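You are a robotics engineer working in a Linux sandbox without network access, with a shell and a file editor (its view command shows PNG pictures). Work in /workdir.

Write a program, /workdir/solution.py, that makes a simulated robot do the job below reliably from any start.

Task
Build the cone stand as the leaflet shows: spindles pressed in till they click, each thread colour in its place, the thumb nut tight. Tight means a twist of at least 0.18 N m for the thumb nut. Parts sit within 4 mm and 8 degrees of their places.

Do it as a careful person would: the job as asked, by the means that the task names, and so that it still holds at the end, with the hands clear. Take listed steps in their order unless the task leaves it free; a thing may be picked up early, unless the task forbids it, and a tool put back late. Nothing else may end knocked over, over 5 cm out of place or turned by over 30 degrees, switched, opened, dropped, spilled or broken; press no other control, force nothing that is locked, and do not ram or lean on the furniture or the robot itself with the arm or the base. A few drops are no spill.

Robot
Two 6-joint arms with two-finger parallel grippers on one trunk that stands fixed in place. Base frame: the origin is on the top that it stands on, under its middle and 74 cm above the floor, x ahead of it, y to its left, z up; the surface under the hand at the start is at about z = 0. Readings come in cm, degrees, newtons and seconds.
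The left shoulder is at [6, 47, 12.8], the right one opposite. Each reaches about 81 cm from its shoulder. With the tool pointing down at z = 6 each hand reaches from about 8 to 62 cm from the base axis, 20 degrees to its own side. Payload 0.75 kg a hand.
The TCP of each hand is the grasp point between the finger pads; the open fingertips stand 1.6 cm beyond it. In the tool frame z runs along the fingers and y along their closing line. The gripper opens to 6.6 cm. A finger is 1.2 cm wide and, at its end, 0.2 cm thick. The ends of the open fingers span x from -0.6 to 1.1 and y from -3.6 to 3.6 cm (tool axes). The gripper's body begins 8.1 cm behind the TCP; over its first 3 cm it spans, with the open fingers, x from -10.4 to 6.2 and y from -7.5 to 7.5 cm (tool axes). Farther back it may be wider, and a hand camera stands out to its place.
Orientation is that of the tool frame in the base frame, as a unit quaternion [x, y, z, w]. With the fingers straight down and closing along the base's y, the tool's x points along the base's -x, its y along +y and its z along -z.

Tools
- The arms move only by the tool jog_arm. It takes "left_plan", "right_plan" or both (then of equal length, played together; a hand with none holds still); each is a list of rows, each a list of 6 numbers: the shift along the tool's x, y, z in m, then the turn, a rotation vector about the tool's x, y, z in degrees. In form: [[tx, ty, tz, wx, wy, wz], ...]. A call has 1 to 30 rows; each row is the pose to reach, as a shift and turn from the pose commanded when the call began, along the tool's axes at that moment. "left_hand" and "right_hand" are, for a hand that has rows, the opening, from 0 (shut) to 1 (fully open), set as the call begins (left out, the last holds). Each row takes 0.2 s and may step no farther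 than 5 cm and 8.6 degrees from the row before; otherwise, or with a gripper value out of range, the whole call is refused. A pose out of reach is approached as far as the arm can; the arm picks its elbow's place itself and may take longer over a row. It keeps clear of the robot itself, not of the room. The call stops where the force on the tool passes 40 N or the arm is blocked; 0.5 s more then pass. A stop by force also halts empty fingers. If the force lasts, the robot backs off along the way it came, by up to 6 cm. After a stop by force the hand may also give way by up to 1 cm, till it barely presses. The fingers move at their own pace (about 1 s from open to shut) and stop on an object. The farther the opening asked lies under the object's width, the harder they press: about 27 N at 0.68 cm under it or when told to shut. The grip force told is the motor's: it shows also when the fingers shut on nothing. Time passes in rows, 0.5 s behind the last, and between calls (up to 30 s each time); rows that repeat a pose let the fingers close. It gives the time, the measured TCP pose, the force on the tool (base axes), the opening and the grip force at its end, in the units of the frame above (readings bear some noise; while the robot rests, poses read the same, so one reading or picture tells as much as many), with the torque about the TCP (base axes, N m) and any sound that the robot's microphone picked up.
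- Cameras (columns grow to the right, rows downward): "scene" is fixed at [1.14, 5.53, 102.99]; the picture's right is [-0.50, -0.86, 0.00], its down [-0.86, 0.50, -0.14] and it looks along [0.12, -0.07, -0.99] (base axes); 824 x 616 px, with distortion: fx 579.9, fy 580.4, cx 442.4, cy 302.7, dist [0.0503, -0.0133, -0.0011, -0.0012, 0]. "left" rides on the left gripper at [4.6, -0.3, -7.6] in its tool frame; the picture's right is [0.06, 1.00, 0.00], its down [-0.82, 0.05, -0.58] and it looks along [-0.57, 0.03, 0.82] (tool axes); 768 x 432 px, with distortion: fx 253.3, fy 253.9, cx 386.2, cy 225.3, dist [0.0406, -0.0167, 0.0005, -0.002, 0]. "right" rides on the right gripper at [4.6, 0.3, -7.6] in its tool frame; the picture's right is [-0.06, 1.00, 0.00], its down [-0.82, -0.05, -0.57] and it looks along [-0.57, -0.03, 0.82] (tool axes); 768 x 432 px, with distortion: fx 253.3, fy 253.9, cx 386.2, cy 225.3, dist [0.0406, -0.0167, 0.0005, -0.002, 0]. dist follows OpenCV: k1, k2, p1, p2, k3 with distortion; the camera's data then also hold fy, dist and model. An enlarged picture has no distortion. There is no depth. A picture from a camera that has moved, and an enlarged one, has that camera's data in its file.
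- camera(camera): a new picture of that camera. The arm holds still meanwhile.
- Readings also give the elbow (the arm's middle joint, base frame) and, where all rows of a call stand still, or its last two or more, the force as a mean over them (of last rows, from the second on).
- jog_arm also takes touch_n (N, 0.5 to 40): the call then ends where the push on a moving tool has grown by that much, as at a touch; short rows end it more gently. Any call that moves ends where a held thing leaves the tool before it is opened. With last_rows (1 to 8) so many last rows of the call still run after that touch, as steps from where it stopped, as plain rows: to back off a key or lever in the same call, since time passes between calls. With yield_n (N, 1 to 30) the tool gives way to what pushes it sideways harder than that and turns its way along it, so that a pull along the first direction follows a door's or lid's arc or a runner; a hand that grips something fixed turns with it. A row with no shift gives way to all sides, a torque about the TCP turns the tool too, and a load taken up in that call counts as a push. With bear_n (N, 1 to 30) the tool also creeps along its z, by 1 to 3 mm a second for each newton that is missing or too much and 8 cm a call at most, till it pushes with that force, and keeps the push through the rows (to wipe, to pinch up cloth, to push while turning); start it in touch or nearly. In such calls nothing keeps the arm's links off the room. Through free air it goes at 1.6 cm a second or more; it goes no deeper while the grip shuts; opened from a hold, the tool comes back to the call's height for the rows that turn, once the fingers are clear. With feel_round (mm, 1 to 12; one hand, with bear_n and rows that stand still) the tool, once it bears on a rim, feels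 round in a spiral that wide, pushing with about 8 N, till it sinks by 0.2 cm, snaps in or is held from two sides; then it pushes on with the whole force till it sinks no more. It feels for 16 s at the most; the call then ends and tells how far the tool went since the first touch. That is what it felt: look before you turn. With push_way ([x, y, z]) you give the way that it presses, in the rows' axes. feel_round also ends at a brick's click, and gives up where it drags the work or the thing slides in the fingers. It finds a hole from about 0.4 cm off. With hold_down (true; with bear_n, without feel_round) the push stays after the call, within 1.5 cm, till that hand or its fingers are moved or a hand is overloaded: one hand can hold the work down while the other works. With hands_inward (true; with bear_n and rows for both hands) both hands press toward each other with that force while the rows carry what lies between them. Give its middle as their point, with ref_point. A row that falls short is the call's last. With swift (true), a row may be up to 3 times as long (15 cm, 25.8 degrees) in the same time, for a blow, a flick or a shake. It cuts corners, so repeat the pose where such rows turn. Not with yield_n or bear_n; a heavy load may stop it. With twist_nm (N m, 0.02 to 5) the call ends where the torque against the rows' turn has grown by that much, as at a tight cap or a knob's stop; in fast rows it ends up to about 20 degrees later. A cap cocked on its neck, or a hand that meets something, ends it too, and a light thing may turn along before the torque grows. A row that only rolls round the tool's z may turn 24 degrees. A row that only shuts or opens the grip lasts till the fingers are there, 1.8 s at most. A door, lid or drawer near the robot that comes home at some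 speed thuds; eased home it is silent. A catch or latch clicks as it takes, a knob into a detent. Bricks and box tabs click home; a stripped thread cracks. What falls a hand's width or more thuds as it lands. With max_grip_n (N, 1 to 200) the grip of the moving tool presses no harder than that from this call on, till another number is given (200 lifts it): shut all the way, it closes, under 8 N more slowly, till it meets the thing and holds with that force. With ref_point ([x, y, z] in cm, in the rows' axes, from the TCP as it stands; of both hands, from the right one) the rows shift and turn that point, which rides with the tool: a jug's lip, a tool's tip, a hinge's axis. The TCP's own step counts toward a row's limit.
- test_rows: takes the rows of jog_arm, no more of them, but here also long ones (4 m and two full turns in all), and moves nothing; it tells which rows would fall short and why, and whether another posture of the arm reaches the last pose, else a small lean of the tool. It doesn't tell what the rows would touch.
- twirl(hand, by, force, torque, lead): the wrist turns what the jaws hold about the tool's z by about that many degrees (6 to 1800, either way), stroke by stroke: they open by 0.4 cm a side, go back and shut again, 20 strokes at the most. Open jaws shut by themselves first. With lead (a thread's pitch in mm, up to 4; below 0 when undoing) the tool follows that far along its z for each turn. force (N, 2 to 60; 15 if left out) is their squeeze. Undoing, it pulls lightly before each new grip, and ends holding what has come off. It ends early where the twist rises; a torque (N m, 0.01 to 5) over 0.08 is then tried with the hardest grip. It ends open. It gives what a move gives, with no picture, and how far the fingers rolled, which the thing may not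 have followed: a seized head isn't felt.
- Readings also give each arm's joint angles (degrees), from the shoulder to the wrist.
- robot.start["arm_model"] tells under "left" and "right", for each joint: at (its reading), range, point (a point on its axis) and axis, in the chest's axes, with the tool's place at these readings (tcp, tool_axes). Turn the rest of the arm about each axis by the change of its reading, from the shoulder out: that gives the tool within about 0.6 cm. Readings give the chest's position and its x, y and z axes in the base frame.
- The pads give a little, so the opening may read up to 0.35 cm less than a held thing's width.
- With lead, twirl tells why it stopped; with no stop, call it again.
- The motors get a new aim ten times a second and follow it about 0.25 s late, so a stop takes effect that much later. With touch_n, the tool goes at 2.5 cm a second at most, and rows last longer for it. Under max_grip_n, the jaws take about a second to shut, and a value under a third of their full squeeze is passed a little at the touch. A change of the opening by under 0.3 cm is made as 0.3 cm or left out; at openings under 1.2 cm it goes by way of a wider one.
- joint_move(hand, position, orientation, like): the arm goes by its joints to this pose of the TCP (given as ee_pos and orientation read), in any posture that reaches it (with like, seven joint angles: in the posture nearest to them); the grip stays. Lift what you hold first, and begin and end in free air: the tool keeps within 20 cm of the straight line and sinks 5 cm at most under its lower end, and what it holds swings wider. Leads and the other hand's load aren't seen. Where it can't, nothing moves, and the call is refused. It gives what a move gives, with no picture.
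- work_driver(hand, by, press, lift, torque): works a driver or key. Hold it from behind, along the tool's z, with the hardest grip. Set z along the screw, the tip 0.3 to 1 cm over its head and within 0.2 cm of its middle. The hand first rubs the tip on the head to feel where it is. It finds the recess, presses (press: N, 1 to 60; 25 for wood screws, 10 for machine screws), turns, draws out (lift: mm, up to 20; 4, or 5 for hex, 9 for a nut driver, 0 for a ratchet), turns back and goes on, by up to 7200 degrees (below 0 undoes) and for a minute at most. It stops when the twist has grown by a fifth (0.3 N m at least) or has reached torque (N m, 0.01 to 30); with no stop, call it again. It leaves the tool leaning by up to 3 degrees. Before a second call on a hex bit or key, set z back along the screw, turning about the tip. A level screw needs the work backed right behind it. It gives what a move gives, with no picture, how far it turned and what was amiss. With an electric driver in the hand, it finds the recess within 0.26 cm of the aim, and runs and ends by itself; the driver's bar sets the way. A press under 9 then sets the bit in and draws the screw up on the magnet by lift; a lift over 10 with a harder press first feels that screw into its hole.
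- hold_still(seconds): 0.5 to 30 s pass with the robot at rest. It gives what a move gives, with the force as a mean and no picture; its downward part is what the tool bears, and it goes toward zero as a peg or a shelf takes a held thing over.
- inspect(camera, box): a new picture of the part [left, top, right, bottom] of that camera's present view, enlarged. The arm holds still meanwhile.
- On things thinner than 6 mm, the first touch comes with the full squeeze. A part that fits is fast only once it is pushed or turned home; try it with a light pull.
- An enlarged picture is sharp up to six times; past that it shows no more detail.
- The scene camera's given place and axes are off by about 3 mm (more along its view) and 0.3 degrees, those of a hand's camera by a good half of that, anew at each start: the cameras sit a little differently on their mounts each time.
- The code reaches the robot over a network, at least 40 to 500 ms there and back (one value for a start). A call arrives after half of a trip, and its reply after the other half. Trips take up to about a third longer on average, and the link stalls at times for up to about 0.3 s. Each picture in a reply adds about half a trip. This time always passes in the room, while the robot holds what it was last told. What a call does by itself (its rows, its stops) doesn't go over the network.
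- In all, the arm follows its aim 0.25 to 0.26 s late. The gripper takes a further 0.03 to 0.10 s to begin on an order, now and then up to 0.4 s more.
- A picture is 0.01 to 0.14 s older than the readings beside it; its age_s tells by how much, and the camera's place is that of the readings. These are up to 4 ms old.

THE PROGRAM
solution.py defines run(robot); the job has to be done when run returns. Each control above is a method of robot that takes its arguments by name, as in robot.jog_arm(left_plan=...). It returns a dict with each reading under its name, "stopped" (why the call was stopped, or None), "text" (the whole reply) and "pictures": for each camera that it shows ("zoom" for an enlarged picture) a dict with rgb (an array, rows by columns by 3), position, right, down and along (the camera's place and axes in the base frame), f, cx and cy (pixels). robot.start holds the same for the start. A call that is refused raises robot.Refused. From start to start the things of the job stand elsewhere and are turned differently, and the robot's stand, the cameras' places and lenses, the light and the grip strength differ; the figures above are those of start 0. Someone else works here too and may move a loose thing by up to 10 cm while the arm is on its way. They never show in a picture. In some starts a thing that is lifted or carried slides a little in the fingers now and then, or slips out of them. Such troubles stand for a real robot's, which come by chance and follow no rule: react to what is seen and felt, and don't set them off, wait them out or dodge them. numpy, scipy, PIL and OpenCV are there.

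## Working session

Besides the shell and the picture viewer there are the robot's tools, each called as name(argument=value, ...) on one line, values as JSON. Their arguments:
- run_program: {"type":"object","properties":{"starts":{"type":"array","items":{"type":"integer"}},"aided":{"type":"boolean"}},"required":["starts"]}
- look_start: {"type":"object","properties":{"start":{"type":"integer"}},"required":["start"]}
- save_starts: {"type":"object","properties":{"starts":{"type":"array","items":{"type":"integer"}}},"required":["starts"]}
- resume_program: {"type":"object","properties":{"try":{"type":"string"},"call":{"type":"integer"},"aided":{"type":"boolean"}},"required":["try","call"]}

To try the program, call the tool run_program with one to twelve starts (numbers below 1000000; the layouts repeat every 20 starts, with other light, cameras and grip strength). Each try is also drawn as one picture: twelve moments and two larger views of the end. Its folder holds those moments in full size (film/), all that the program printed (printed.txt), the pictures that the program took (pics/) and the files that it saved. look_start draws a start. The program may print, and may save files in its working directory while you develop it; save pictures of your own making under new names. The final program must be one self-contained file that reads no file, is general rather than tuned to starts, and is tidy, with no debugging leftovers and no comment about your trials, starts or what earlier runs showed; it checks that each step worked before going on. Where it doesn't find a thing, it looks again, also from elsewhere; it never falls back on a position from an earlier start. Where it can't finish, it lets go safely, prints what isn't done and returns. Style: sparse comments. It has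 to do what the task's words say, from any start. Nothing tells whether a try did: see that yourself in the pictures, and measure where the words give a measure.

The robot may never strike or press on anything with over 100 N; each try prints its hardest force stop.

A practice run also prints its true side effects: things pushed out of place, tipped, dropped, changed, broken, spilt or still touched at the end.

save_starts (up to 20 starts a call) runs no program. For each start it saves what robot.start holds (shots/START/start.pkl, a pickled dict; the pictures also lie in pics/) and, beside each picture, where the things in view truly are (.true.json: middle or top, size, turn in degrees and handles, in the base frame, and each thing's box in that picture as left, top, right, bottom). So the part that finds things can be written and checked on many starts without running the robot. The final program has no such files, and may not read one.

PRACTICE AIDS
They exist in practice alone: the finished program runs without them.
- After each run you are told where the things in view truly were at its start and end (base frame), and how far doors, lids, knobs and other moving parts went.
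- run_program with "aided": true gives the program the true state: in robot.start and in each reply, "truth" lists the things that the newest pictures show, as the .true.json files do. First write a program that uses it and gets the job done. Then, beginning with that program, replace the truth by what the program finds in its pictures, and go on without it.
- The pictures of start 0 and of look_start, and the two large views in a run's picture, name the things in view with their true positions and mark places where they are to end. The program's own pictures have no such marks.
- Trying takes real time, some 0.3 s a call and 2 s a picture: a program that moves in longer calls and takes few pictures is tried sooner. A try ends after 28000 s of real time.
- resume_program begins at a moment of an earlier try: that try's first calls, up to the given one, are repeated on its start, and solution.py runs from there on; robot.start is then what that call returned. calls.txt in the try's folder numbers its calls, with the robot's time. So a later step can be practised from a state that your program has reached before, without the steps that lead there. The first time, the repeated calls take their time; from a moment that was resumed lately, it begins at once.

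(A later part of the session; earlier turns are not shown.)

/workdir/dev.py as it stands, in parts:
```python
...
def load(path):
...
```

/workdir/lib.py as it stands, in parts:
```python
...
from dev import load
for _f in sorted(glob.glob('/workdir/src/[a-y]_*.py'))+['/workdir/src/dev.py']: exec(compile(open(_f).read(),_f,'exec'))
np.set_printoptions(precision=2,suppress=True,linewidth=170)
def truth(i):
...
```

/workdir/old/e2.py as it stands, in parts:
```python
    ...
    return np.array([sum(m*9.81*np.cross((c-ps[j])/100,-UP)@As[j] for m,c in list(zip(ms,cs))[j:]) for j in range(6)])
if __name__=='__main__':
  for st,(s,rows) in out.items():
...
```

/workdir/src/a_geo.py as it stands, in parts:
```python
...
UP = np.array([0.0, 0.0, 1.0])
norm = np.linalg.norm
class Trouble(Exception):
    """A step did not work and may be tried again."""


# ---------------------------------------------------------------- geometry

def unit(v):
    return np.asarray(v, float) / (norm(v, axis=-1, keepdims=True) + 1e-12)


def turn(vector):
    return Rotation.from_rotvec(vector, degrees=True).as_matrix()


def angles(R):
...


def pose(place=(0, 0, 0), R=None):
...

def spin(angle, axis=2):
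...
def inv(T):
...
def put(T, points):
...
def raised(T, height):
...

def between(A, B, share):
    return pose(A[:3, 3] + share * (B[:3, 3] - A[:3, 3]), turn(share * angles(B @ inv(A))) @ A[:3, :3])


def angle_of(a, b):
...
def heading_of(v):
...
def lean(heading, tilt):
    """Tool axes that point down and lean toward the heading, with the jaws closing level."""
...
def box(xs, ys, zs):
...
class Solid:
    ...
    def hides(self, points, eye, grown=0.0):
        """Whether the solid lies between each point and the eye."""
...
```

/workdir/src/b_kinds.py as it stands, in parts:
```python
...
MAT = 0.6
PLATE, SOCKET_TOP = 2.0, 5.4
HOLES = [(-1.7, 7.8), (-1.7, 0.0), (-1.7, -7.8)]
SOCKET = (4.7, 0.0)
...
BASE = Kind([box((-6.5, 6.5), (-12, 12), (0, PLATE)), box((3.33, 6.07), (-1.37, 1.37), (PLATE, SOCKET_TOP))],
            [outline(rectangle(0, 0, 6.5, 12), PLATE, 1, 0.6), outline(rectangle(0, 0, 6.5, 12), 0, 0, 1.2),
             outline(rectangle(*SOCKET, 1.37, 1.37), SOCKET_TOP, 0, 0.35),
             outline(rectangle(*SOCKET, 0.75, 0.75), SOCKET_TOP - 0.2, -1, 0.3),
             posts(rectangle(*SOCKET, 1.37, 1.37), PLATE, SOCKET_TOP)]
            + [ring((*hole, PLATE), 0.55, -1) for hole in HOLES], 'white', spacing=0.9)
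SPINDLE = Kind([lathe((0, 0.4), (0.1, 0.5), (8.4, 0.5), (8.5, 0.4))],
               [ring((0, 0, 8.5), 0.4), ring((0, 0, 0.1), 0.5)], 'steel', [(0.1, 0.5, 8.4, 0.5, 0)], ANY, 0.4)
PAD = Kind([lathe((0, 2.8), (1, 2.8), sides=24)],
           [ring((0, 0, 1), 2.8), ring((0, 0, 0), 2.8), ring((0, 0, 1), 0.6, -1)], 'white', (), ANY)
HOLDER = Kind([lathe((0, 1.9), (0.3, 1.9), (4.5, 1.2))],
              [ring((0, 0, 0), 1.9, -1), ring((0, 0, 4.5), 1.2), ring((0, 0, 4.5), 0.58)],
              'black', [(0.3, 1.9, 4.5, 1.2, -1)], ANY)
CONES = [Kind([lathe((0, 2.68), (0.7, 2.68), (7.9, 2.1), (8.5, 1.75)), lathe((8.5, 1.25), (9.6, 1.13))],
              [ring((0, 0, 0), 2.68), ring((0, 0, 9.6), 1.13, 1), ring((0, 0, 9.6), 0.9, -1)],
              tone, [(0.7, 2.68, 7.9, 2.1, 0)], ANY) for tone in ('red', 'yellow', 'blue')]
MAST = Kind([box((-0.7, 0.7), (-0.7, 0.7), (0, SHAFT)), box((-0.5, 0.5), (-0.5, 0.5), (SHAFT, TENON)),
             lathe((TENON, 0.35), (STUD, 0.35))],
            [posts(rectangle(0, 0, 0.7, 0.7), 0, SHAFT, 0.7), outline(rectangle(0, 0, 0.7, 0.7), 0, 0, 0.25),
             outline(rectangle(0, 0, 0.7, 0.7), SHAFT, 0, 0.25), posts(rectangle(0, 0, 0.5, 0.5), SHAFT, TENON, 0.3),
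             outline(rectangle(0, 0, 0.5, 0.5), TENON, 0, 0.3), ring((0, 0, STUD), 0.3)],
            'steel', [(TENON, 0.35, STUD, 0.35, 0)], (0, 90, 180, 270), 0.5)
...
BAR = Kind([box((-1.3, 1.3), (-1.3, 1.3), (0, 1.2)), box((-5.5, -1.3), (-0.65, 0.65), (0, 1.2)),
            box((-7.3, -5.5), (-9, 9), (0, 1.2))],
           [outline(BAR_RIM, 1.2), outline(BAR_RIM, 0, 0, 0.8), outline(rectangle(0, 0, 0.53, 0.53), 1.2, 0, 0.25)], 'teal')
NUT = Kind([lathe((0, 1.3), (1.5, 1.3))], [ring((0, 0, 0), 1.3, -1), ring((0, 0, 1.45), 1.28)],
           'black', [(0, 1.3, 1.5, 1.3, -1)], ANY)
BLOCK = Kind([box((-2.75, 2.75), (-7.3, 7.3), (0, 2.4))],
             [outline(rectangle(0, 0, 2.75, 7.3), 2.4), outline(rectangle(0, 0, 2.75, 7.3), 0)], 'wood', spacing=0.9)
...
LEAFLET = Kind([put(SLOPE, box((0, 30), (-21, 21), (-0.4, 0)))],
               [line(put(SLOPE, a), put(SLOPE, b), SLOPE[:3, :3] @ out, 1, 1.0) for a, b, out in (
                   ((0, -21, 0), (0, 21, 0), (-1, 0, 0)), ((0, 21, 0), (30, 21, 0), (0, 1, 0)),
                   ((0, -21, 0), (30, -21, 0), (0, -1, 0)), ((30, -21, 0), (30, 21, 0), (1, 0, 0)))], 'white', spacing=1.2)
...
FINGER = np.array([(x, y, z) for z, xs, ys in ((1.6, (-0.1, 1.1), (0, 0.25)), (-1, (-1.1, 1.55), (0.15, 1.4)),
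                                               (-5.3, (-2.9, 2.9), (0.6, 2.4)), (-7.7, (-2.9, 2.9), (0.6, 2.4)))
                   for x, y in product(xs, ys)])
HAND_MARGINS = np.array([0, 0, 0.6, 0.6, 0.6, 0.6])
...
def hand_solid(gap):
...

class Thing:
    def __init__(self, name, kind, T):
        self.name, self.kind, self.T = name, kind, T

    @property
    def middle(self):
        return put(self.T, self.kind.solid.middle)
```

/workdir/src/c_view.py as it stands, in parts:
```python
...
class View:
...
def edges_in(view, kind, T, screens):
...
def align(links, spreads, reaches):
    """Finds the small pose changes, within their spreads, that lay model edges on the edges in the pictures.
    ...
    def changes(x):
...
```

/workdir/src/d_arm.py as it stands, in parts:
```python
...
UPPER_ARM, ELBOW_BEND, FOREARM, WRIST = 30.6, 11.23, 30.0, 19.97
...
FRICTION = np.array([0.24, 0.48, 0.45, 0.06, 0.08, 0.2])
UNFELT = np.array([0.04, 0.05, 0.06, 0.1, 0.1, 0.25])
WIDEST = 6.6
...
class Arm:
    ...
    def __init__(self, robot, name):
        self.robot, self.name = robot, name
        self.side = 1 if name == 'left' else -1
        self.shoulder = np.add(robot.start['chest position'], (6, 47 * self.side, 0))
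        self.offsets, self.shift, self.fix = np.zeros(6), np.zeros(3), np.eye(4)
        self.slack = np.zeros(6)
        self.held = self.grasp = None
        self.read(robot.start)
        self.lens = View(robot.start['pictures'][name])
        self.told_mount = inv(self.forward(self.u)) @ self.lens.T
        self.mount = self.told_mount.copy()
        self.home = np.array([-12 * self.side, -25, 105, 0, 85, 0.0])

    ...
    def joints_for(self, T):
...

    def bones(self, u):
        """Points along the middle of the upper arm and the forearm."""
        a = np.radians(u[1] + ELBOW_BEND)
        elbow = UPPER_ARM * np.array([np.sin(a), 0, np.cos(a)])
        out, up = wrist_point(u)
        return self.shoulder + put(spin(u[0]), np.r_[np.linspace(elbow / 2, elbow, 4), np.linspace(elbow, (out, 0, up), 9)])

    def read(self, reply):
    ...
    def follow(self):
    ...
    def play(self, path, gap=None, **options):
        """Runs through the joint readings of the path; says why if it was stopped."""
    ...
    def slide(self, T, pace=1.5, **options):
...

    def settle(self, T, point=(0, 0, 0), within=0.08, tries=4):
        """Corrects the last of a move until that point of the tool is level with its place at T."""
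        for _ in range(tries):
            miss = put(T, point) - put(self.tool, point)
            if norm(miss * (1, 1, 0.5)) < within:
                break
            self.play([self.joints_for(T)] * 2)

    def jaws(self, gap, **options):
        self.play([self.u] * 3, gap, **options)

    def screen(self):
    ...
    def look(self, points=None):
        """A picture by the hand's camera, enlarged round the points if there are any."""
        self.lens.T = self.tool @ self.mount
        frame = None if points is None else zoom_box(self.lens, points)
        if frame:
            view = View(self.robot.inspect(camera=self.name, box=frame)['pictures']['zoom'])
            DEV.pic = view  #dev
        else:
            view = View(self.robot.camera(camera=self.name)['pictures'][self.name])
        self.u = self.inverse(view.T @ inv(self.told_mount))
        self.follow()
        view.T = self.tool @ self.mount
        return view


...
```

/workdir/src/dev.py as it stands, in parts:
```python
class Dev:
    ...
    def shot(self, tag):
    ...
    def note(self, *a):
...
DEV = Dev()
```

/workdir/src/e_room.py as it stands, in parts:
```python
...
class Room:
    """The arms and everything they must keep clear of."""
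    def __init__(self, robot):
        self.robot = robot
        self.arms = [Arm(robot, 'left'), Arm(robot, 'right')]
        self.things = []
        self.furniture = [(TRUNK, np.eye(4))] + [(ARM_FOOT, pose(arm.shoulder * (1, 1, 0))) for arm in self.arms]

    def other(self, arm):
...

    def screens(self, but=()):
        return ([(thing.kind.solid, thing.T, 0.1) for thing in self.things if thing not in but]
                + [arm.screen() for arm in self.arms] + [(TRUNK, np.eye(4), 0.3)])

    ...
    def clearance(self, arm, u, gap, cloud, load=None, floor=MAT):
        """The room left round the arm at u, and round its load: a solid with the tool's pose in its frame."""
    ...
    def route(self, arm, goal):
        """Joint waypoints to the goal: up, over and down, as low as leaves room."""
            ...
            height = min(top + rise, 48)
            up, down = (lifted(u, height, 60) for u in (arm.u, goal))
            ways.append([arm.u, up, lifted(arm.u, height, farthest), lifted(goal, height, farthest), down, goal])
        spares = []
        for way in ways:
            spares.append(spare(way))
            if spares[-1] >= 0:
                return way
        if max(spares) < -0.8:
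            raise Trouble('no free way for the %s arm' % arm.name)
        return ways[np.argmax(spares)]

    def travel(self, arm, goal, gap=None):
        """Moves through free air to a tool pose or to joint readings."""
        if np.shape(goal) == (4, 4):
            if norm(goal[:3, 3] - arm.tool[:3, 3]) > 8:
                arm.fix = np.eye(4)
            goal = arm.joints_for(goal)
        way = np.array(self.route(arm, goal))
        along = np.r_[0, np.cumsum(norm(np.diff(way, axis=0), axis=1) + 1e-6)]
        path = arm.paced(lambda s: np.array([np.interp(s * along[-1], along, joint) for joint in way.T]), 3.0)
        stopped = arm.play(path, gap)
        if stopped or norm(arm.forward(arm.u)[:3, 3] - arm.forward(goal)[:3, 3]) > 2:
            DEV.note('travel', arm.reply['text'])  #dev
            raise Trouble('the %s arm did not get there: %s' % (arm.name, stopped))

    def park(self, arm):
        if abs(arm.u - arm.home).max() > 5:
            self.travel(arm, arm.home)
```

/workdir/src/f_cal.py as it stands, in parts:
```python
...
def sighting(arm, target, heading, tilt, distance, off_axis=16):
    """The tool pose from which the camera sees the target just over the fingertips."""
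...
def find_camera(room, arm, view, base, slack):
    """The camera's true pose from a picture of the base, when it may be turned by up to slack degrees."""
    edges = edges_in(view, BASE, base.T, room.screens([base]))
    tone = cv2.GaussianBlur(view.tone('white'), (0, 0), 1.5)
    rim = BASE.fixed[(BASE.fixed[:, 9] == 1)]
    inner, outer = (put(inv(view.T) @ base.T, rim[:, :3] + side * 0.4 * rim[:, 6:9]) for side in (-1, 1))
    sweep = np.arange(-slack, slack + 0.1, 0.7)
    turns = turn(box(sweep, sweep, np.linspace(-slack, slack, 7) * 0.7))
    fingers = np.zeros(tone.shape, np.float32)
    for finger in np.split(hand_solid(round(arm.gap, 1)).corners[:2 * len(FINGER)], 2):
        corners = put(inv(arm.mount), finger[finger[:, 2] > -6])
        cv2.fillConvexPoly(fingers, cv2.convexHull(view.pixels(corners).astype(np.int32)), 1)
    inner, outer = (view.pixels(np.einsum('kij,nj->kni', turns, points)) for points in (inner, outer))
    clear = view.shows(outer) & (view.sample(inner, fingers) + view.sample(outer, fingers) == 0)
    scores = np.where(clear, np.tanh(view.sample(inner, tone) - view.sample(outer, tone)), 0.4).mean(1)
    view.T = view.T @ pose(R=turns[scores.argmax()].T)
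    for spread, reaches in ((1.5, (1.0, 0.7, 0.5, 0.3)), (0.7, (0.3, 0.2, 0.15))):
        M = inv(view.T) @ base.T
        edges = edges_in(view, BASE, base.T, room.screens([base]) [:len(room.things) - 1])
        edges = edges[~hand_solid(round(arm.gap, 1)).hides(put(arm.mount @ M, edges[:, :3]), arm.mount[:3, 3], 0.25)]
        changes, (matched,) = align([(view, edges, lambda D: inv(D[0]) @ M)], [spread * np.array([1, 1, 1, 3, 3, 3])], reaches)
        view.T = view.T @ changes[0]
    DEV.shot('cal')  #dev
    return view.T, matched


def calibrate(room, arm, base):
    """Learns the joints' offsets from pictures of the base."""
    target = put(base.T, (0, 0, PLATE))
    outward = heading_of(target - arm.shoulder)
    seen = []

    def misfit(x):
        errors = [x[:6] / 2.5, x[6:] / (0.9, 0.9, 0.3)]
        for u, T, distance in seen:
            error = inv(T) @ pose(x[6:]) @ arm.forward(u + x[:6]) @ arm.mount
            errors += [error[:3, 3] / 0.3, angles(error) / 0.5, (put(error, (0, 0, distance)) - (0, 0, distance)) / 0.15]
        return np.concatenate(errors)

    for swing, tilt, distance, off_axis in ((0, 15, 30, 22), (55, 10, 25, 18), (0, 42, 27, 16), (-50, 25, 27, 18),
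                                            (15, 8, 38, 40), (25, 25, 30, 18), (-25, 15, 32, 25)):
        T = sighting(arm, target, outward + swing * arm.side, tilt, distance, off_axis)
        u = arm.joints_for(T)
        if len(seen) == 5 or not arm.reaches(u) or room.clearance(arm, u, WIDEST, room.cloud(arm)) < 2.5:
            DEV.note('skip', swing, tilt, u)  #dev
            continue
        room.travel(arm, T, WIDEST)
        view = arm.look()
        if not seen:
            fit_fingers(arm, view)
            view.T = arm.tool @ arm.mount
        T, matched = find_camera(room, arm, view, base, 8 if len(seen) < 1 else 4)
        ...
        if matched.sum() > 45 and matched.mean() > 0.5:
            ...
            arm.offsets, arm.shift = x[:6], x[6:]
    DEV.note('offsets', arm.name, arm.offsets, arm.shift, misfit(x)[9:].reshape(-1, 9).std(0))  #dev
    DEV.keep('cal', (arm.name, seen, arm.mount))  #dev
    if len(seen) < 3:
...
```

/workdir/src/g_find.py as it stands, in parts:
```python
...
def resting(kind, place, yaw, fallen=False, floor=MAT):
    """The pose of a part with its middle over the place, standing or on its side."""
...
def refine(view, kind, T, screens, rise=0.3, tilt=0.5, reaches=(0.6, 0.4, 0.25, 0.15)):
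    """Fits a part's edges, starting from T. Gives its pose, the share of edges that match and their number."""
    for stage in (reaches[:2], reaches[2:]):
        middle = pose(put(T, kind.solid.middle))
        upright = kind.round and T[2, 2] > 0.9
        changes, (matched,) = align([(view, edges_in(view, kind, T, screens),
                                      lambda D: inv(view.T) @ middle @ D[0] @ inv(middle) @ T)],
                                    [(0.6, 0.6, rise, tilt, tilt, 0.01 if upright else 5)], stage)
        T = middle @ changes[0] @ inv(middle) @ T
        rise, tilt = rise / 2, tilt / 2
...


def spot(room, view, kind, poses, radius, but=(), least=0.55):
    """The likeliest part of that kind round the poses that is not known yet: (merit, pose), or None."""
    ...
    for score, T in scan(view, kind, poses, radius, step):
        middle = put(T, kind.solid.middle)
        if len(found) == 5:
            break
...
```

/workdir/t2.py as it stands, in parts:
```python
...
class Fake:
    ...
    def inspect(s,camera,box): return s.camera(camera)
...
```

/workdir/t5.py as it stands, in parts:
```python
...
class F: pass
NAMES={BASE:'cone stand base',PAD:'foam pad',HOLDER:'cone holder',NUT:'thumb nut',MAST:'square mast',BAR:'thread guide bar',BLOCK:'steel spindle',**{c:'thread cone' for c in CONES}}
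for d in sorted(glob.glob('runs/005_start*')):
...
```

```bash
cd /workdir; python3 - <<'E'
s=open('src/d_arm.py').read()
s=s.replace("UNFELT = np.array([0.04, 0.05, 0.06, 0.1, 0.1, 0.25])","UNFELT = np.array([0.04, 0.05, 0.06, 0.03, 0.03, 0.2])")
a=s.index("    def settle("); b=s.index("    def jaws(")
s=s[:a]+'''    def steered(self, T, point, shift):
        """T turned about the wrist, which has little friction, so that a point of the tool shifts sideways."""
        wrist = put(T, (0, 0, -WRIST))
        lever = put(T, point) - wrist
        shift = shift - UP * (shift @ lever) / lever[2]
        return about(wrist, pose(R=turn(np.degrees(np.cross(lever, shift) / (lever @ lever))))) @ T

    def trim(self, T, point, within=0.07, tries=5):
        """Brings a point of the tool onto its place at T, in height only roughly."""
        for _ in range(tries):
            miss = put(T, point) - put(self.tool, point)
            DEV.note('  trim', miss)  #dev
            if norm(miss[:2]) < within and abs(miss[2]) < 2.5 * within:
                break
            goal = raised(self.tool, miss[2] * (abs(miss[2]) > 2 * within))
            miss = miss * (0.85, 0.85, 0)
            steep = self.tool[2, 2] < -0.6
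            goal = self.steered(goal, point, miss) if norm(miss) < 0.3 and steep else pose(miss) @ goal
            self.play([self.joints_for(goal)] * 2)

'''+s[b:]
s=s.replace('''    def bones(self, u):''','''    def strain(self, T):
        """How awkward the posture for T is; infinite out of reach."""
        u = self.joints_for(T)
        if not self.reaches(u):
            return np.inf
        cramps = np.array([(45 - u[2]) / 15, (35 - u[4]) / 20, (abs(u[0]) - 70) / 6, (u[2] - 160) / 10])
        return (np.maximum(cramps, 0) ** 2).sum() + (u[3] / 90) ** 2 + (u[5] / 120) ** 2

    def bones(self, u):''')
s=s.replace("            DEV.pic = view  #dev\n","")
s=s.replace("""            view = View(self.robot.inspect(camera=self.name, box=frame)['pictures']['zoom'])
        else:
            view = View(self.robot.camera(camera=self.name)['pictures'][self.name])
""","""            reply = self.robot.inspect(camera=self.name, box=frame)
        else:
            reply = self.robot.camera(camera=self.name)
        DEV.truth = reply.get('truth', [])  #dev
        view = View(reply['pictures']['zoom' if frame else self.name])
""")
open('src/d_arm.py','w').write(s)
s=open('src/a_geo.py').read()
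s=s.replace('''def between(A''','''def about(centre, T):
    return pose(centre) @ T @ pose(-np.asarray(centre))


def between(A''')
open('src/a_geo.py','w').write(s)
s=open('src/b_kinds.py').read()
s=s.replace('''        self.name, self.kind, self.T = name, kind, T
''','''        self.name, self.kind, self.T = name, kind, T
        self.built = False
''')
s=s.replace('''class Thing:''','''class Thing:''').replace('''    @property
    def middle(self):
        return put(self.T, self.kind.solid.middle)
''','''    @property
    def middle(self):
        return put(self.T, self.kind.solid.middle)

    @property
    def corners(self):
        return put(self.T, self.kind.solid.corners)
''')
open('src/b_kinds.py','w').write(s)
s=open('src/g_find.py').read()
s=s.replace("""        middle = pose(put(T, kind.solid.middle))
""","""        middle = put(T, kind.solid.middle)
""").replace("inv(view.T) @ middle @ D[0] @ inv(middle) @ T","inv(view.T) @ about(middle, D[0]) @ T").replace("T = middle @ changes[0] @ inv(middle) @ T","T = about(middle, changes[0]) @ T")
s+='''PARTS = [('base', BASE, 1), ('leaflet', LEAFLET, 1), ('spindle block', BLOCK, 1), ('red cone', CONES[0], 1),
         ('yellow cone', CONES[1], 1), ('blue cone', CONES[2], 1), ('guide bar', BAR, 1), ('foam pad', PAD, 3),
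         ('cone holder', HOLDER, 3), ('mast', MAST, 1), ('thumb nut', NUT, 1)]


def stances(kind, place, any_way=False):
    """The ways in which a part may rest at the place: as laid out, or in any way."""
    if kind is LEAFLET:
        return [resting(kind, place, 0, floor=0)]
    if kind.round:
        fallen = range(0, 180 if kind is SPINDLE else 360, 12) if any_way and kind.flanks else ()
        return [resting(kind, place, 0)] + [resting(kind, place, yaw, True) for yaw in fallen]
    yaws = range(0, 360, 5) if any_way else (0,) if kind is BLOCK else (0, 180)
    return [resting(kind, place, yaw, kind is MAST, MAT + 0.7 * (kind is MAST)) for yaw in yaws]


def survey(room, views, least, any_way=False):
    """Adds the parts that are still unknown and show in the views. Gives the names of those that stay unknown."""
    missing = []
    for name, kind, count in PARTS:
        for _ in range(count - len(room.all(kind))):
            place, radius = ((50, 0), 18) if kind is LEAFLET else ((24, 0), 40)
            found = [spot(room, view, kind, stances(kind, place, any_way and not kind.round), radius, least=least)
                     for view in views]
            found = max(filter(None, found), key=lambda pair: pair[0], default=None)
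            if not found:
                missing.append(name)
                break
            DEV.note('found', name, found[0], put(found[1], kind.solid.middle), heading_of(found[1][:3, 0]))  #dev
            room.things.append(Thing(name, kind, found[1]))
            if kind is BLOCK:
                room.things += [Thing('spindle', SPINDLE, found[1] @ pose((0, y, 0.5))) for y in (-4.8, 0, 4.8)]
    return missing


def overview(room, arm):
    """Pictures of the arm's side of the table by its own camera."""
    for x, y, distance in ((32, 24, 32), (12, 22, 32), (38, 5, 34)):
        target = np.array([x, y * arm.side, 0])
        poses = [sighting(arm, target, heading, tilt, distance) for heading in range(0, 360, 20) for tilt in (0, 15, 30)]
        cloud = room.cloud(arm)
        for T in sorted(poses, key=lambda T: arm.strain(T) + T[2, 2] * 4)[:12]:
            if arm.strain(T) < 9 and room.clearance(arm, arm.joints_for(T), WIDEST, cloud) > 2:
                room.travel(arm, T, WIDEST)
                yield arm.look()
                break


'''
open('src/g_find.py','w').write(s)
s=open('src/e_room.py').read()
s=s.replace('''    def screens(self, but=()):''','''    def all(self, kind):
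        return [thing for thing in self.things if thing.kind is kind]

    @property
    def base(self):
        return self.all(BASE)[0]

    def scene(self):
        reply = self.robot.camera(camera='scene')
        DEV.truth = reply.get('truth', [])  #dev
        view = View(reply['pictures']['scene'])
        view.T = pose(self.scene_shift) @ view.T
        return view

    def screens(self, but=()):''')
s=s.replace("        self.things = []\n","        self.things = []\n        self.scene_shift = np.zeros(3)\n")
s=s.replace('''        way = np.array(self.route(arm, goal))
''','''        way = self.route(arm, goal)
        if way is None and self.park(self.other(arm)):
            way = self.route(arm, goal)
        if way is None:
            raise Trouble('no free way for the %s arm' % arm.name)
        way = np.array(way)
''')
s=s.replace('''        if max(spares) < -0.8:
            raise Trouble('no free way for the %s arm' % arm.name)
        return ways[np.argmax(spares)]
''','''        DEV.note('tight way', np.array(spares), np.array(ends))  #dev
        return ways[np.argmax(spares)] if max(spares) > -0.8 else None
''')
s=s.replace('''            self.travel(arm, arm.home)
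''','''            self.travel(arm, arm.home)
            return True
''')
open('src/e_room.py','w').write(s)
s=open('src/f_cal.py').read()
s=s.replace("room.screens([base]) [:len(room.things) - 1]","room.screens([base])[:len(room.things) - 1]").replace("    edges = edges_in(view, BASE, base.T, room.screens([base]))\n","")
s=s.replace("def calibrate(room, arm, base):","def calibrate(room, arm):").replace('''    target = put(base.T, (0, 0, PLATE))
''','''    base = room.base
    target = put(base.T, (0, 0, PLATE))
''').replace("            DEV.note('skip', swing, tilt, u)  #dev\n","")
s=s.replace("    DEV.note('offsets', arm.name, arm.offsets, arm.shift, misfit(x)[9:].reshape(-1, 9).std(0))  #dev\n","    DEV.note('offsets', arm.name, arm.offsets, arm.shift)  #dev\n").replace("    DEV.shot('cal')  #dev\n","")
open('src/f_cal.py','w').write(s)
E
cat > src/h_pick.py <<'E'
# ---------------------------------------------------------------- grasping

PINCH = np.array([0.45, 0, 0.9])
HOVER = 5.5


class Grip:
    """A way to hold a part: the tool's pose in the part's frame."""

    def __init__(self, kind, point, width, heading, tilt, cost):
        self.T = pose(point) @ lean(heading, tilt) @ pose(-PINCH)
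        self.T = raised(self.T, max(0, 0.25 - put(self.T, FINGER)[:, 2].min()))
        self.width, self.opening = width, min(width + 2.2, WIDEST)
        self.cost = cost + (abs(tilt) / 30) ** 1.5 + (tilt < 0)
        self.fits = hand_solid(round(self.opening, 1)).distance(self.T, kind.solid.cloud, HAND_MARGINS) > 0.15


@lru_cache(None)
def grips(kind):
    tilts = (0, 10, 20, 28, 35, 42, 50, 57, 64, 70, -10, -20, -30, -40, -50, -60)
    if kind is BAR:
        spots = [((0, 0, 0.6), 2.6, 0, 0.5), ((-3.5, 0, 0.6), 1.3, 0, 0)]
        spots += [((-6.4, y, 0.6), 1.8, 90, 0.5) for y in (-2.8, 2.8)]
        found = [Grip(kind, point, width, heading + back, tilt, cost)
                 for point, width, heading, cost in spots for back in (0, 180) for tilt in tilts]
    else:
        height, width = {SPINDLE: (7.3, 1.0), PAD: (0.5, 5.6), HOLDER: (3.2, 2.9), MAST: (13.5, 1.4),
                         NUT: (0.75, 2.6)}.get(kind, (6.6, 4.4))
        found = [Grip(kind, (0, 0, height), width, 0, tilt, 0) for tilt in tilts]
    return [grip for grip in found if grip.fits]


def floor_under(thing):
    return min(thing.corners[:, 2].min(), MAT)


def pick_poses(thing, grip):
    """The poses of the tool for a grip, each with the pose from which it comes."""
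    floor = floor_under(thing)
    for S in thing.kind.spins:
        T = thing.T @ S @ grip.T
        if T[2, 2] < -0.3 and abs(T[2, 1]) < 0.3:
            T = raised(T, np.clip(floor + 0.2 - put(T, FINGER)[:, 2].min(), 0, 0.6))
            yield T, T @ pose((0, 0, -HOVER)), raised(T, 3.5)


def place_poses(kind, seat, grasp, entry):
    for S in kind.spins:
        T = seat @ S @ grasp
        yield T, raised(T, entry + 2), T @ pose((0, 0, -4))


def easiest(room, arm, options, opening, cloud, floor, limit=np.inf):
    """The option, a list of poses, with least strain and most room: (cost, its first pose)."""
    best = limit, None
    for strain, poses in options:
        if strain >= best[0]:
            break
        clear = 9
        for T in poses:
            clear = min(clear, room.clearance(arm, arm.joints_for(T), opening, cloud, floor=floor))
            if clear < 0.3:
                break
        if clear >= 0.3 and strain + 3 * max(0, 0.8 - clear) < best[0]:
            best = strain + 3 * max(0, 0.8 - clear), poses[0]
    return best


def by_strain(arm, options):
    options = [(max(arm.strain(T) for T in poses), poses) for poses in options]
    return sorted((option for option in options if option[0] < np.inf), key=lambda option: option[0])


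def placing(room, arm, kind, seat, grasp, opening, entry, cloud, limit=np.inf):
    """The best pose at which to let go, at the seat or else a little above it: (cost, pose at the seat, height)."""
    best = limit, None, 0
    for height in (0.3, 1.2, 2.2) if entry > 4 and kind.round else (0.3,):
        options = by_strain(arm, place_poses(kind, raised(seat, height), grasp, entry - height))
        cost, T = easiest(room, arm, options, opening, cloud, MAT - 0.2, best[0] - height)
        if T is not None:
            best = cost + height, raised(T, -height), height
    return best


def plan(room, thing, seat, entry, arms=None):
    """The best arm, grip and tool pose with which to take a thing to its seat: (cost, arm, grip, pose), or None."""
    cloud, floor = room.cloud(but=[thing]), floor_under(thing)
    choices = []
    for arm, grip in product(arms or room.arms, grips(thing.kind)):
        picks = by_strain(arm, pick_poses(thing, grip))
        places = picks and by_strain(arm, place_poses(thing.kind, seat, grip.T, entry))
        if places:
            choices.append((grip.cost + picks[0][0] + places[0][0], arm, grip, picks))
    best = np.inf, None
    for bound, arm, grip, picks in sorted(choices, key=lambda choice: choice[0]):
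        if bound >= best[0]:
            break
        cost, T = easiest(room, arm, picks, grip.opening, cloud, floor, best[0] - grip.cost)
        if T is not None:
            cost += grip.cost
            more, at, _ = placing(room, arm, thing.kind, seat, grip.T, min(grip.width + 1, WIDEST), entry, cloud,
                                  best[0] - cost)
            if at is not None:
                best = cost + more, arm, grip, T
    return best if best[1] else None


def locate(room, arm, thing):
    """Finds the thing again with the hand's camera; whether it did."""
    kind, screens = thing.kind, room.screens([thing])
    for radius in (2.5, 13):
        near = (thing.corners[:, None] + box((-2.5, 2.5), (-2.5, 2.5), (0,))).reshape(-1, 3)
        view = arm.look(near if radius < 5 else None)
        poses = [thing.T] + [thing.T @ about(kind.solid.middle, spin(180, 0))] * (kind is MAST)
        found = spot(room, view, kind, poses, radius, [thing], 0.5)
        if found:
            fits = [refine(view, kind, found[1], screens, 0.4, tilt, (0.3, 0.2, 0.12, 0.08)) for tilt in (0.3, 8)]
            level = refine(view, kind, levelled(kind, found[1]), screens, 0.4, 0.3, (0.4, 0.2, 0.12, 0.08))
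            T, share, count = max(fits + [(level[0], level[1] + 0.07, level[2])], key=lambda fit: fit[1])
            DEV.note('locate', thing.name, found[0], np.array([f[1] for f in fits + [level]]), count, 'moved', (T - thing.T)[:3, 3], 'tilt', angle_of(T[:3, 2], UP), 'z', T[2, 3])  #dev
            refine(view, kind, T, screens, 0.01, 0.01, (0.08,) * 4); DEV.shot(thing.name)  #dev
            if share > 0.5:
                thing.T = T
                return True
    return False


def levelled(kind, T):
    """T with the axis that is nearest to upright set upright."""
    axis = T[:3, abs(T[2, :3]).argmax()]
    axis = axis * np.sign(axis[2])
    if kind.round and T[2, 2] < 0.8:
        return T
    return about(put(T, kind.solid.middle), pose(R=turn(unit(np.cross(axis, UP)) * angle_of(axis, UP)))) @ T


def pick(room, thing, seat, entry, arms=None):
    """Takes the thing with a grip that suits the seat. Gives the arm, or None if there is no such grip."""
    for _ in range(4):
        choice = plan(room, thing, seat, entry, arms)
        if not choice:
            return None
        _, arm, grip, T = choice
        DEV.note('plan', thing.name, arm.name, choice[0], 'tilt', angle_of(grip.T[:3, 2], -UP), arm.joints_for(T))  #dev
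        room.travel(arm, T @ pose((0, 0, -HOVER)), grip.opening)
        before, middle = thing.T, thing.middle
        if not locate(room, arm, thing):
            raise Lost(thing)
        T = thing.T @ inv(before) @ T
        if norm(thing.middle - middle) < 1.3 and norm(angles(thing.T @ inv(before))) < 5 and arm.strain(T) < np.inf:
            break
    else:
        raise Trouble('the %s does not keep still' % thing.name)
    arm.slide(T @ pose((0, 0, -2.2)))
    arm.trim(T @ pose((0, 0, -2.2)), PINCH, 0.14, 2)
    arm.slide(T, 0.7)
    arm.trim(T, PINCH, 0.12, 3)
    arm.jaws(0, max_grip_n=6 if thing.kind is PAD else 200)
    DEV.note('grip', thing.name, arm.gap, grip.width, put(inv(T), put(arm.tool, PINCH)) - PINCH, arm.reply[arm.name + '_grasp_force'])  #dev
    if not grip.width - 0.7 < arm.gap < grip.width + 0.5:
        arm.jaws(grip.opening)
        arm.slide(T @ pose((0, 0, -HOVER)))
        raise Trouble('the fingers missed the %s' % thing.name)
    miss = put(inv(T), put(arm.tool, PINCH)) - PINCH
    arm.held, arm.grasp, arm.width = thing, inv(thing.T) @ T @ pose(miss * (1, 0, 1)), arm.gap
    arm.slide(raised(arm.tool, 3.5), 1.0)
    return arm


E
cat > src/i_fit.py <<'E'
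# ---------------------------------------------------------------- fitting parts

def watch(room, watcher, point, others=()):
    """Brings a free hand's camera to where it sees the point, from another side than the other cameras."""
    cloud, screens = room.cloud(watcher), room.screens([room.other(watcher).held])
    screens = [screen for screen in screens if not np.allclose(screen[1], watcher.tool)]
    targets = point + box((-0.8, 0.8), (-0.8, 0.8), (0.3, 1.6))
    poses = [sighting(watcher, point, heading, tilt, distance, off_axis) for heading in range(0, 360, 15)
             for tilt, off_axis in ((10, 32), (25, 28), (40, 22), (55, 16)) for distance in (21, 27, 34)]
    options = []
    for T in poses + [watcher.tool]:
        ray = put(T, watcher.mount[:3, 3]) - point
        if angle_of(-ray, put(pose(R=T), spin(-24, 1)[:3, 2])) < 17:
            alike = sum(max(0, 60 - min(angle_of(ray, other), angle_of(ray, -other))) / 12 for other in others)
            stays = np.allclose(T, watcher.tool)
            options.append((watcher.strain(T) + norm(ray) / 12 + abs(angle_of(ray, UP) - 56) / 20 + alike - 1.5 * stays, T))
    best = 12, None
    for cost, T in sorted(options, key=lambda option: option[0]):
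        if cost >= best[0]:
            break
        eye = put(T, watcher.mount[:3, 3])
        hidden = np.any([solid.hides(put(inv(at), targets), put(inv(at), eye), grown) for solid, at, grown in screens], 0)
        cost += 5 * hidden.mean()
        if cost < best[0] and room.clearance(watcher, watcher.joints_for(T), WIDEST, cloud) > 2.2:
            best = cost, T
    DEV.note('watch', best[0])  #dev
    if best[1] is not None and not np.allclose(best[1], watcher.tool):
        room.travel(watcher, best[1], WIDEST)
    return best[1] is not None


def gauge(room, arm, views):
    """Measures the held part and the stand in the views, of which the first is by the holding hand.

    Gives the share of the part's edges that matched, and that of the stand's.
    """
    part, base = arm.held, room.base
    mast = next((thing for thing in room.all(MAST) if thing.built), None)
    marks = [thing for thing in room.things if thing is base or thing.built and thing.kind in (SPINDLE, MAST)]
    for scale, reaches in ((1, (0.6, 0.45, 0.3)), (0.5, (0.2, 0.12, 0.09))):
        tool, in_hand = arm.tool, inv(arm.grasp)

        def stand(D, thing):
            T = thing.T if thing is not mast else about(thing.T[:3, 3], D[2]) @ thing.T
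            return about(base.T[:3, 3], D[1]) @ T

        def camera(D, k):
            return views[k].T @ D[3 + k] if k else tool @ D[3] @ arm.mount

        def link(k, thing):
            edges = edges_in(views[k], thing.kind, thing.T, room.screens([thing]))
            if thing is part:
                return views[k], edges, lambda D: inv(camera(D, k)) @ tool @ D[3] @ about(PINCH, D[0]) @ in_hand
            return views[k], edges, lambda D: inv(camera(D, k)) @ stand(D, thing)

        spreads = [(0.25, 0.06, 0.25, 0.7, 3, 0.7), (0.25, 0.25, 0.005, 0.01, 0.01, 0.7), (0.03, 0.03, 0.1, 0.8, 0.8, 2)]
        spreads += [(0.25, 0.25, 0.2, 0.5, 0.5, 0.5)] * len(views)
        links = [link(k, thing) for thing in [part] + marks for k in range(len(views))]
        D, matched = align(links, scale * np.array(spreads), reaches)
        if scale < 1: DEV.shot('gauge ' + part.name)  #dev
        DEV.note('  gauge slip', D[0][:3, 3], angles(D[0]), 'base', D[1][:2, 3], angles(D[1])[2], 'tool', D[3][:3, 3], angles(D[3]), ' '.join('%d/%d' % (m.sum(), len(m)) for m in matched[:2 * len(views)]))  #dev
        for k, view in enumerate(views):
            view.T = camera(D, k)
        for thing, T in [(thing, stand(D, thing)) for thing in room.things if thing.built]:
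            thing.T = T
        arm.fix, arm.grasp = arm.fix @ D[3], inv(about(PINCH, D[0]) @ in_hand)
        arm.follow()
    return [np.concatenate(found).sum() / max(sum(map(len, found)), 15)
            for found in (matched[:len(views)], matched[len(views):])]


def check_hold(arm):
    if arm.held and arm.gap < arm.width - 0.45:
        thing, arm.held = arm.held, None
        raise Lost(thing)


def line_up(room, arm, seat, entry, sides=1):
    """Brings the held part over its seat, a function of the stand's pose. Gives the tool's seated pose and the
    height above it at which to let go."""
    part, watcher = arm.held, room.other(arm)
    for attempt in range(4):
        _, T, height = placing(room, arm, part.kind, seat(), arm.grasp, min(arm.width + 1, WIDEST), entry,
                               room.cloud(but=[part]))
        if T is None:
            raise Trouble('the %s cannot be fitted as it is held' % part.name)
        turned = inv(seat()) @ T @ inv(arm.grasp)
        room.travel(arm, raised(T, entry + 1.6))
        check_hold(arm)
        mouth = put(seat(), entry * UP)
        views = [arm.look()]
        rays = [views[0].T[:3, 3] - mouth] if sides == 1 else []
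        for _ in range(sides):
            if watch(room, watcher, mouth, rays):
                near = mouth + box((-6, 6), (-6, 6), (-2, 6))
                views.append(watcher.look(np.vstack([near, room.base.corners]) if mouth[2] < 15 else near))
                rays.append(views[-1].T[:3, 3] - mouth)
        shares = gauge(room, arm, views)
        T = seat() @ turned @ arm.grasp
        off = inv(raised(T, entry + 1.6)) @ arm.tool
        DEV.note('lined', part.name, np.array(shares), off[:3, 3], angles(off), 'release', height)  #dev
        if min(shares) > 0.4 and norm(off[:3, 3]) < 1.2 and norm(angles(off)) < 5:
            return T, height
    raise Trouble('the %s does not show over its place' % part.name)


def approach(arm, T, entry):
    """Lowers the part until its foot is just over the mouth."""
    foot = inv(arm.grasp)[:3, 3]
    arm.slide(raised(T, entry + 0.8), 0.6)
    arm.trim(raised(T, entry + 0.35), foot)


def let_go(arm, back=4):
    thing, arm.held = arm.held, None
    arm.jaws(min(arm.width + 1.1, WIDEST))
    arm.slide(arm.tool @ pose((0, 0, -back)), 1.0)
    return thing


E
python3 - <<'E'
s=open('/workdir/src/a_geo.py').read()
s=s.replace('''    """A step did not work and may be tried again."""
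''','''    """A step did not work and may be tried again."""


class Lost(Trouble):
    """A thing is not where it was."""

    def __init__(self, thing):
        super().__init__('the %s is not where it was' % thing.name)
        self.thing = thing
''')
open('/workdir/src/a_geo.py','w').write(s)
s=open('/workdir/src/d_arm.py').read()
s=s.replace("        self.held = self.grasp = None\n","        self.held = self.grasp = self.width = None\n")
open('/workdir/src/d_arm.py','w').write(s)
E
cat > src/j_job.py <<'E'
# ---------------------------------------------------------------- the job

def get_ready(room):
    """Finds all parts and calibrates both arms."""
    for arm in room.arms:
        room.park(arm)
    views = [room.scene()]
    if 'base' in survey(room, views, 0.7):
        survey(room, views, 0.65, True)
    if not room.all(BASE):
        raise Trouble('the base is not to be seen')
    room.base.built = True
    for arm in room.arms:
        calibrate(room, arm)
        room.park(arm)
    shift = np.mean([arm.shift for arm in room.arms], 0) * (1, 1, 0)
    room.scene_shift = -shift
    for arm in room.arms:
        arm.shift = arm.shift - shift
    for item in room.things + views:
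        item.T = pose(-shift) @ item.T
    for arm in room.arms:
        if survey(room, views, 0.7):
            for view in overview(room, arm):
                views.append(view)
                if not survey(room, [view], 0.7):
                    break
            room.park(arm)
    return survey(room, views, 0.6, True)


E
cat >> src/dev.py <<'E'
def dev_truth(tag, names=None):
    for t in DEV.truth:
        if 'foot_top_z' in t and (names is None or t['name'] in names): DEV.note('   TRUE', tag, t['name'], t['centre'], t['yaw'], t['tilt'], t['foot_top_z'])
def dev_say(arm, tag):
    r = arm.reply; extra = [l for l in r['text'].split('\n') if not l.startswith(('left_', 'right_', 'time', 'chest'))]
    DEV.note(' >', tag, 't', r['time'], 'tcp', arm.tool[:3, 3], 'F', arm.force, 'Q', np.array(r[arm.name + '_ft_torque']), 'gap', arm.gap, r['stopped'], ' / '.join(extra)[:400])
KINDS = [BASE, SPINDLE, PAD, HOLDER, *CONES, MAST, BAR, NUT, BLOCK, LEAFLET]
def dev_save(room, tag):
    import pickle
    st = dict(things=[(t.name, KINDS.index(t.kind), t.T, t.built) for t in room.things], scene=room.scene_shift,
              arms=[{**{k: getattr(a, k) for k in ('offsets', 'shift', 'fix', 'slack', 'grasp', 'width', 'mount', 'told_mount', 'u', 'gap')}, 'held': room.things.index(a.held) if a.held else None,
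                     'lens': (a.lens.f, a.lens.centre, a.lens.distortion)} for a in room.arms], calls=DEV.calls)
    pickle.dump(st, open('state_%s.pkl' % tag, 'wb')); DEV.note('STATE', tag, 'call', DEV.calls)
def dev_load(robot, st):
    start = dict(robot.start)
    if 'chest position' not in start: start['chest position'] = (0, 0, 12.8)
    pic = dict(rgb=np.zeros((432, 768, 3), np.uint8), right=(1, 0, 0), down=(0, 1, 0), along=(0, 0, 1), position=(0, 0, 0), f=1, cx=1, cy=1)
    start['pictures'] = dict(left=pic, right=pic)
    for h in ('left', 'right'):
        for k, v in (('_ee_pos', (30, 0, 20)), ('_orientation', (0, 1, 0, 0)), ('_finger_gap', 6.6), ('_contact_force', (0, 0, 0))): start.setdefault(h + k, v)
    robot.start = start
    room = Room(robot); room.scene_shift = st['scene']
    for n, k, T, b in st['things']:
        room.things.append(Thing(n, KINDS[k], T)); room.things[-1].built = b
    for a, d in zip(room.arms, st['arms']):
        d = dict(d); h = d.pop('held'); a.lens.f, a.lens.centre, a.lens.distortion = d.pop('lens')
        for k, v in d.items(): setattr(a, k, v)
        a.held = None if h is None else room.things[h]
    DEV.calls = st['calls']
    return room
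class Counted:
    def __init__(s, robot): s.r = robot; s.start = robot.start; s.Refused = robot.Refused; DEV.calls = 0
    def __getattr__(s, n):
        def call(**k):
            DEV.calls += 1; return getattr(s.r, n)(**k)
        return call
def dev_guard(f):
    def run(robot):
        try: f(Counted(robot))
        except Exception as e:
            import traceback; DEV.note('CRASH', traceback.format_exc()); print('CRASH', repr(e)[:150])
    return run
E
cat > m_exp.py <<'E'
@dev_guard
def run(robot):
    room = Room(robot)
    DEV.note('missing', get_ready(room)); dev_save(room, 'ready')
    base = room.base; L, R = room.arms
    for n, hole in enumerate(sorted(HOLES, key=lambda h: put(base.T, (*h, 0))[1])):
        seat = lambda: base.T @ pose((*hole, 0.4))
        thing = min((t for t in room.all(SPINDLE) if not t.built), key=lambda t: t.T[1, 3])
        arm = pick(room, thing, seat(), 1.6)
        T, h = line_up(room, arm, seat, 1.6); dev_truth('over', ['steel spindle', 'cone stand base'])
        approach(arm, T, 1.6); dev_say(arm, 'approach')
        dev_save(room, 'sp%d' % n)
        down = (-arm.tool[2, :3]).tolist()
        if n == 0:
            arm.play([arm.u] * 3, bear_n=28, feel_round=3, push_way=down); dev_say(arm, 'feel')
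        elif n == 1:
            for k in range(9):
                arm.slide(raised(arm.tool, -0.5), 0.3); dev_say(arm, 'step')
                if 'click' in arm.reply['text'] or arm.force[2] > 30: break
        else:
            arm.slide(raised(arm.tool, -5.5), 0.3, touch_n=28); dev_say(arm, 'touch')
        DEV.note('foot', put(inv(base.T), thing.T[:3, 3]))
        arm.play([arm.u] * 2); dev_say(arm, 'rest')
        let_go(arm); dev_say(arm, 'gone'); thing.built = True; thing.T = seat()
        arm.look(); dev_truth('done', ['steel spindle', 'cone stand base'])
    dev_save(room, 'spindles')
E
python3 build.py m_exp.py
cat > t6.py <<'E'
from lib import *
import lib,os,sys
class F: pass
def true_room(st):
    f=F(); f.start=pickle.load(open(f'/workdir/shots/{st}/start.pkl','rb')); room=Room(f)
    for a in room.arms: a.u=a.home
    tr=truth(st); k=0
    for t in tr:
        n,c=t['name'],t['centre']
        K={'cone stand base':BASE,'foam pad':PAD,'cone holder':HOLDER,'thread cone':CONES[k%3],'steel spindle':SPINDLE,'thumb nut':NUT,'square mast':MAST,'thread guide bar':BAR}.get(n)
        if K is None: continue
        k+=n=='thread cone'; R=np.eye(4)
        if K is BASE: R=spin(t['yaw']+90)
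        if K is BAR: R=spin(t['yaw']+90)
        if K is MAST: R=spin(90,0)
        room.things.append(Thing(n,K,pose(c)@R@pose(-K.solid.middle)))
    sp=np.mean([t.T[:3,3] for t in room.all(SPINDLE)],0); room.things.append(Thing('block',BLOCK,pose(sp-.5*UP)))
    m=room.all(MAST)[0].middle; room.things.append(Thing('leaf',LEAFLET,pose((m[0]+5,m[1],0))))
    return room
if __name__=='__main__':
  for st in map(int,sys.argv[1:]):
    room=true_room(st); base=room.base; o=''; t0=time.time(); os.chdir('/tmp/w')
    steps=[(K,(*h,z),e) for K,z,e in((SPINDLE,.4,1.6),(PAD,2,6.9),(HOLDER,3,5.9)) for h in sorted(HOLES,key=lambda h:put(base.T,(*h,0))[1]*(1 if K is not HOLDER else -1))]
    steps+=[(CONES[i],(*HOLES[i],3),5.9) for i in range(3)]+[(MAST,(*SOCKET,1.5),3.9),(BAR,(*SOCKET,21.85),2.75),(NUT,(*SOCKET,23.05),1.5)]
    for K,p,e in steps:
        seat=base.T@pose(p); cs=[(plan(room,t,seat,e),t) for t in room.all(K) if not t.built]
        c,t=min(cs,key=lambda c:c[0][0] if c[0] else 99)
        o+=' %s%.0f:%.1f'%(c[1].name[0],angle_of(c[2].T[:3,2],-UP),c[0]) if c else ' --'
        t.T=seat; t.built=True
        if K in(SPINDLE,PAD,HOLDER,CONES[2]) and all(x.built for x in room.all(K)): o+=' |'
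    print(st,'%.0fs'%(time.time()-t0),o); os.chdir('/workdir')
E
python3 t6.py 0 1 3 4 10 17 18
```

```text
1336 lines
0 5s  l20:0.9 l0:0.3 l10:0.6 | l20:2.0 l0:1.1 l10:1.0 | r10:0.5 r10:0.7 r20:1.7 | r10:0.8 r0:0.3 r0:0.3 | r50:5.6 -- l20:2.4
1 5s  r20:1.2 l20:0.9 l0:0.3 | r20:1.6 l20:1.8 l10:1.0 | r0:0.3 r0:0.3 r10:0.8 | r10:0.5 r0:0.3 r0:0.3 | r50:5.7 r10:1.7 l42:3.9
3 5s  l28:1.3 l10:0.5 l0:0.3 | l28:2.7 l10:1.4 l10:1.0 | r20:0.9 r0:0.3 r0:0.3 | r20:1.0 r10:0.5 r0:0.3 | r50:5.6 -- l35:3.4
4 5s  l20:0.8 l0:0.3 l0:0.3 | l20:1.8 l0:1.1 l10:1.0 | l20:0.9 r10:0.5 r0:0.6 | r28:1.6 r10:0.8 r0:0.3 | r50:5.6 -- l28:2.4
10 5s  l20:0.9 l10:0.5 l0:0.3 | l20:1.8 l10:1.3 l10:1.0 | r20:1.4 r10:0.5 r0:0.3 | r28:1.4 r10:0.5 r0:0.3 | r50:5.5 -- l35:2.9
17 5s  l20:0.8 l0:0.3 l0:0.3 | l20:1.9 l0:1.1 l0:1.1 | l20:1.5 r10:0.7 r20:2.2 | r0:0.3 r20:0.9 r35:2.3 | -- l20:1.6 l20:1.6
18 5s  l20:0.9 l0:0.4 l10:0.6 | l20:1.9 l0:1.1 l10:1.0 | r10:0.5 r28:2.3 r64:8.8 | r10:0.6 r0:0.3 r0:0.3 | r50:5.7 -- l28:2.5
```

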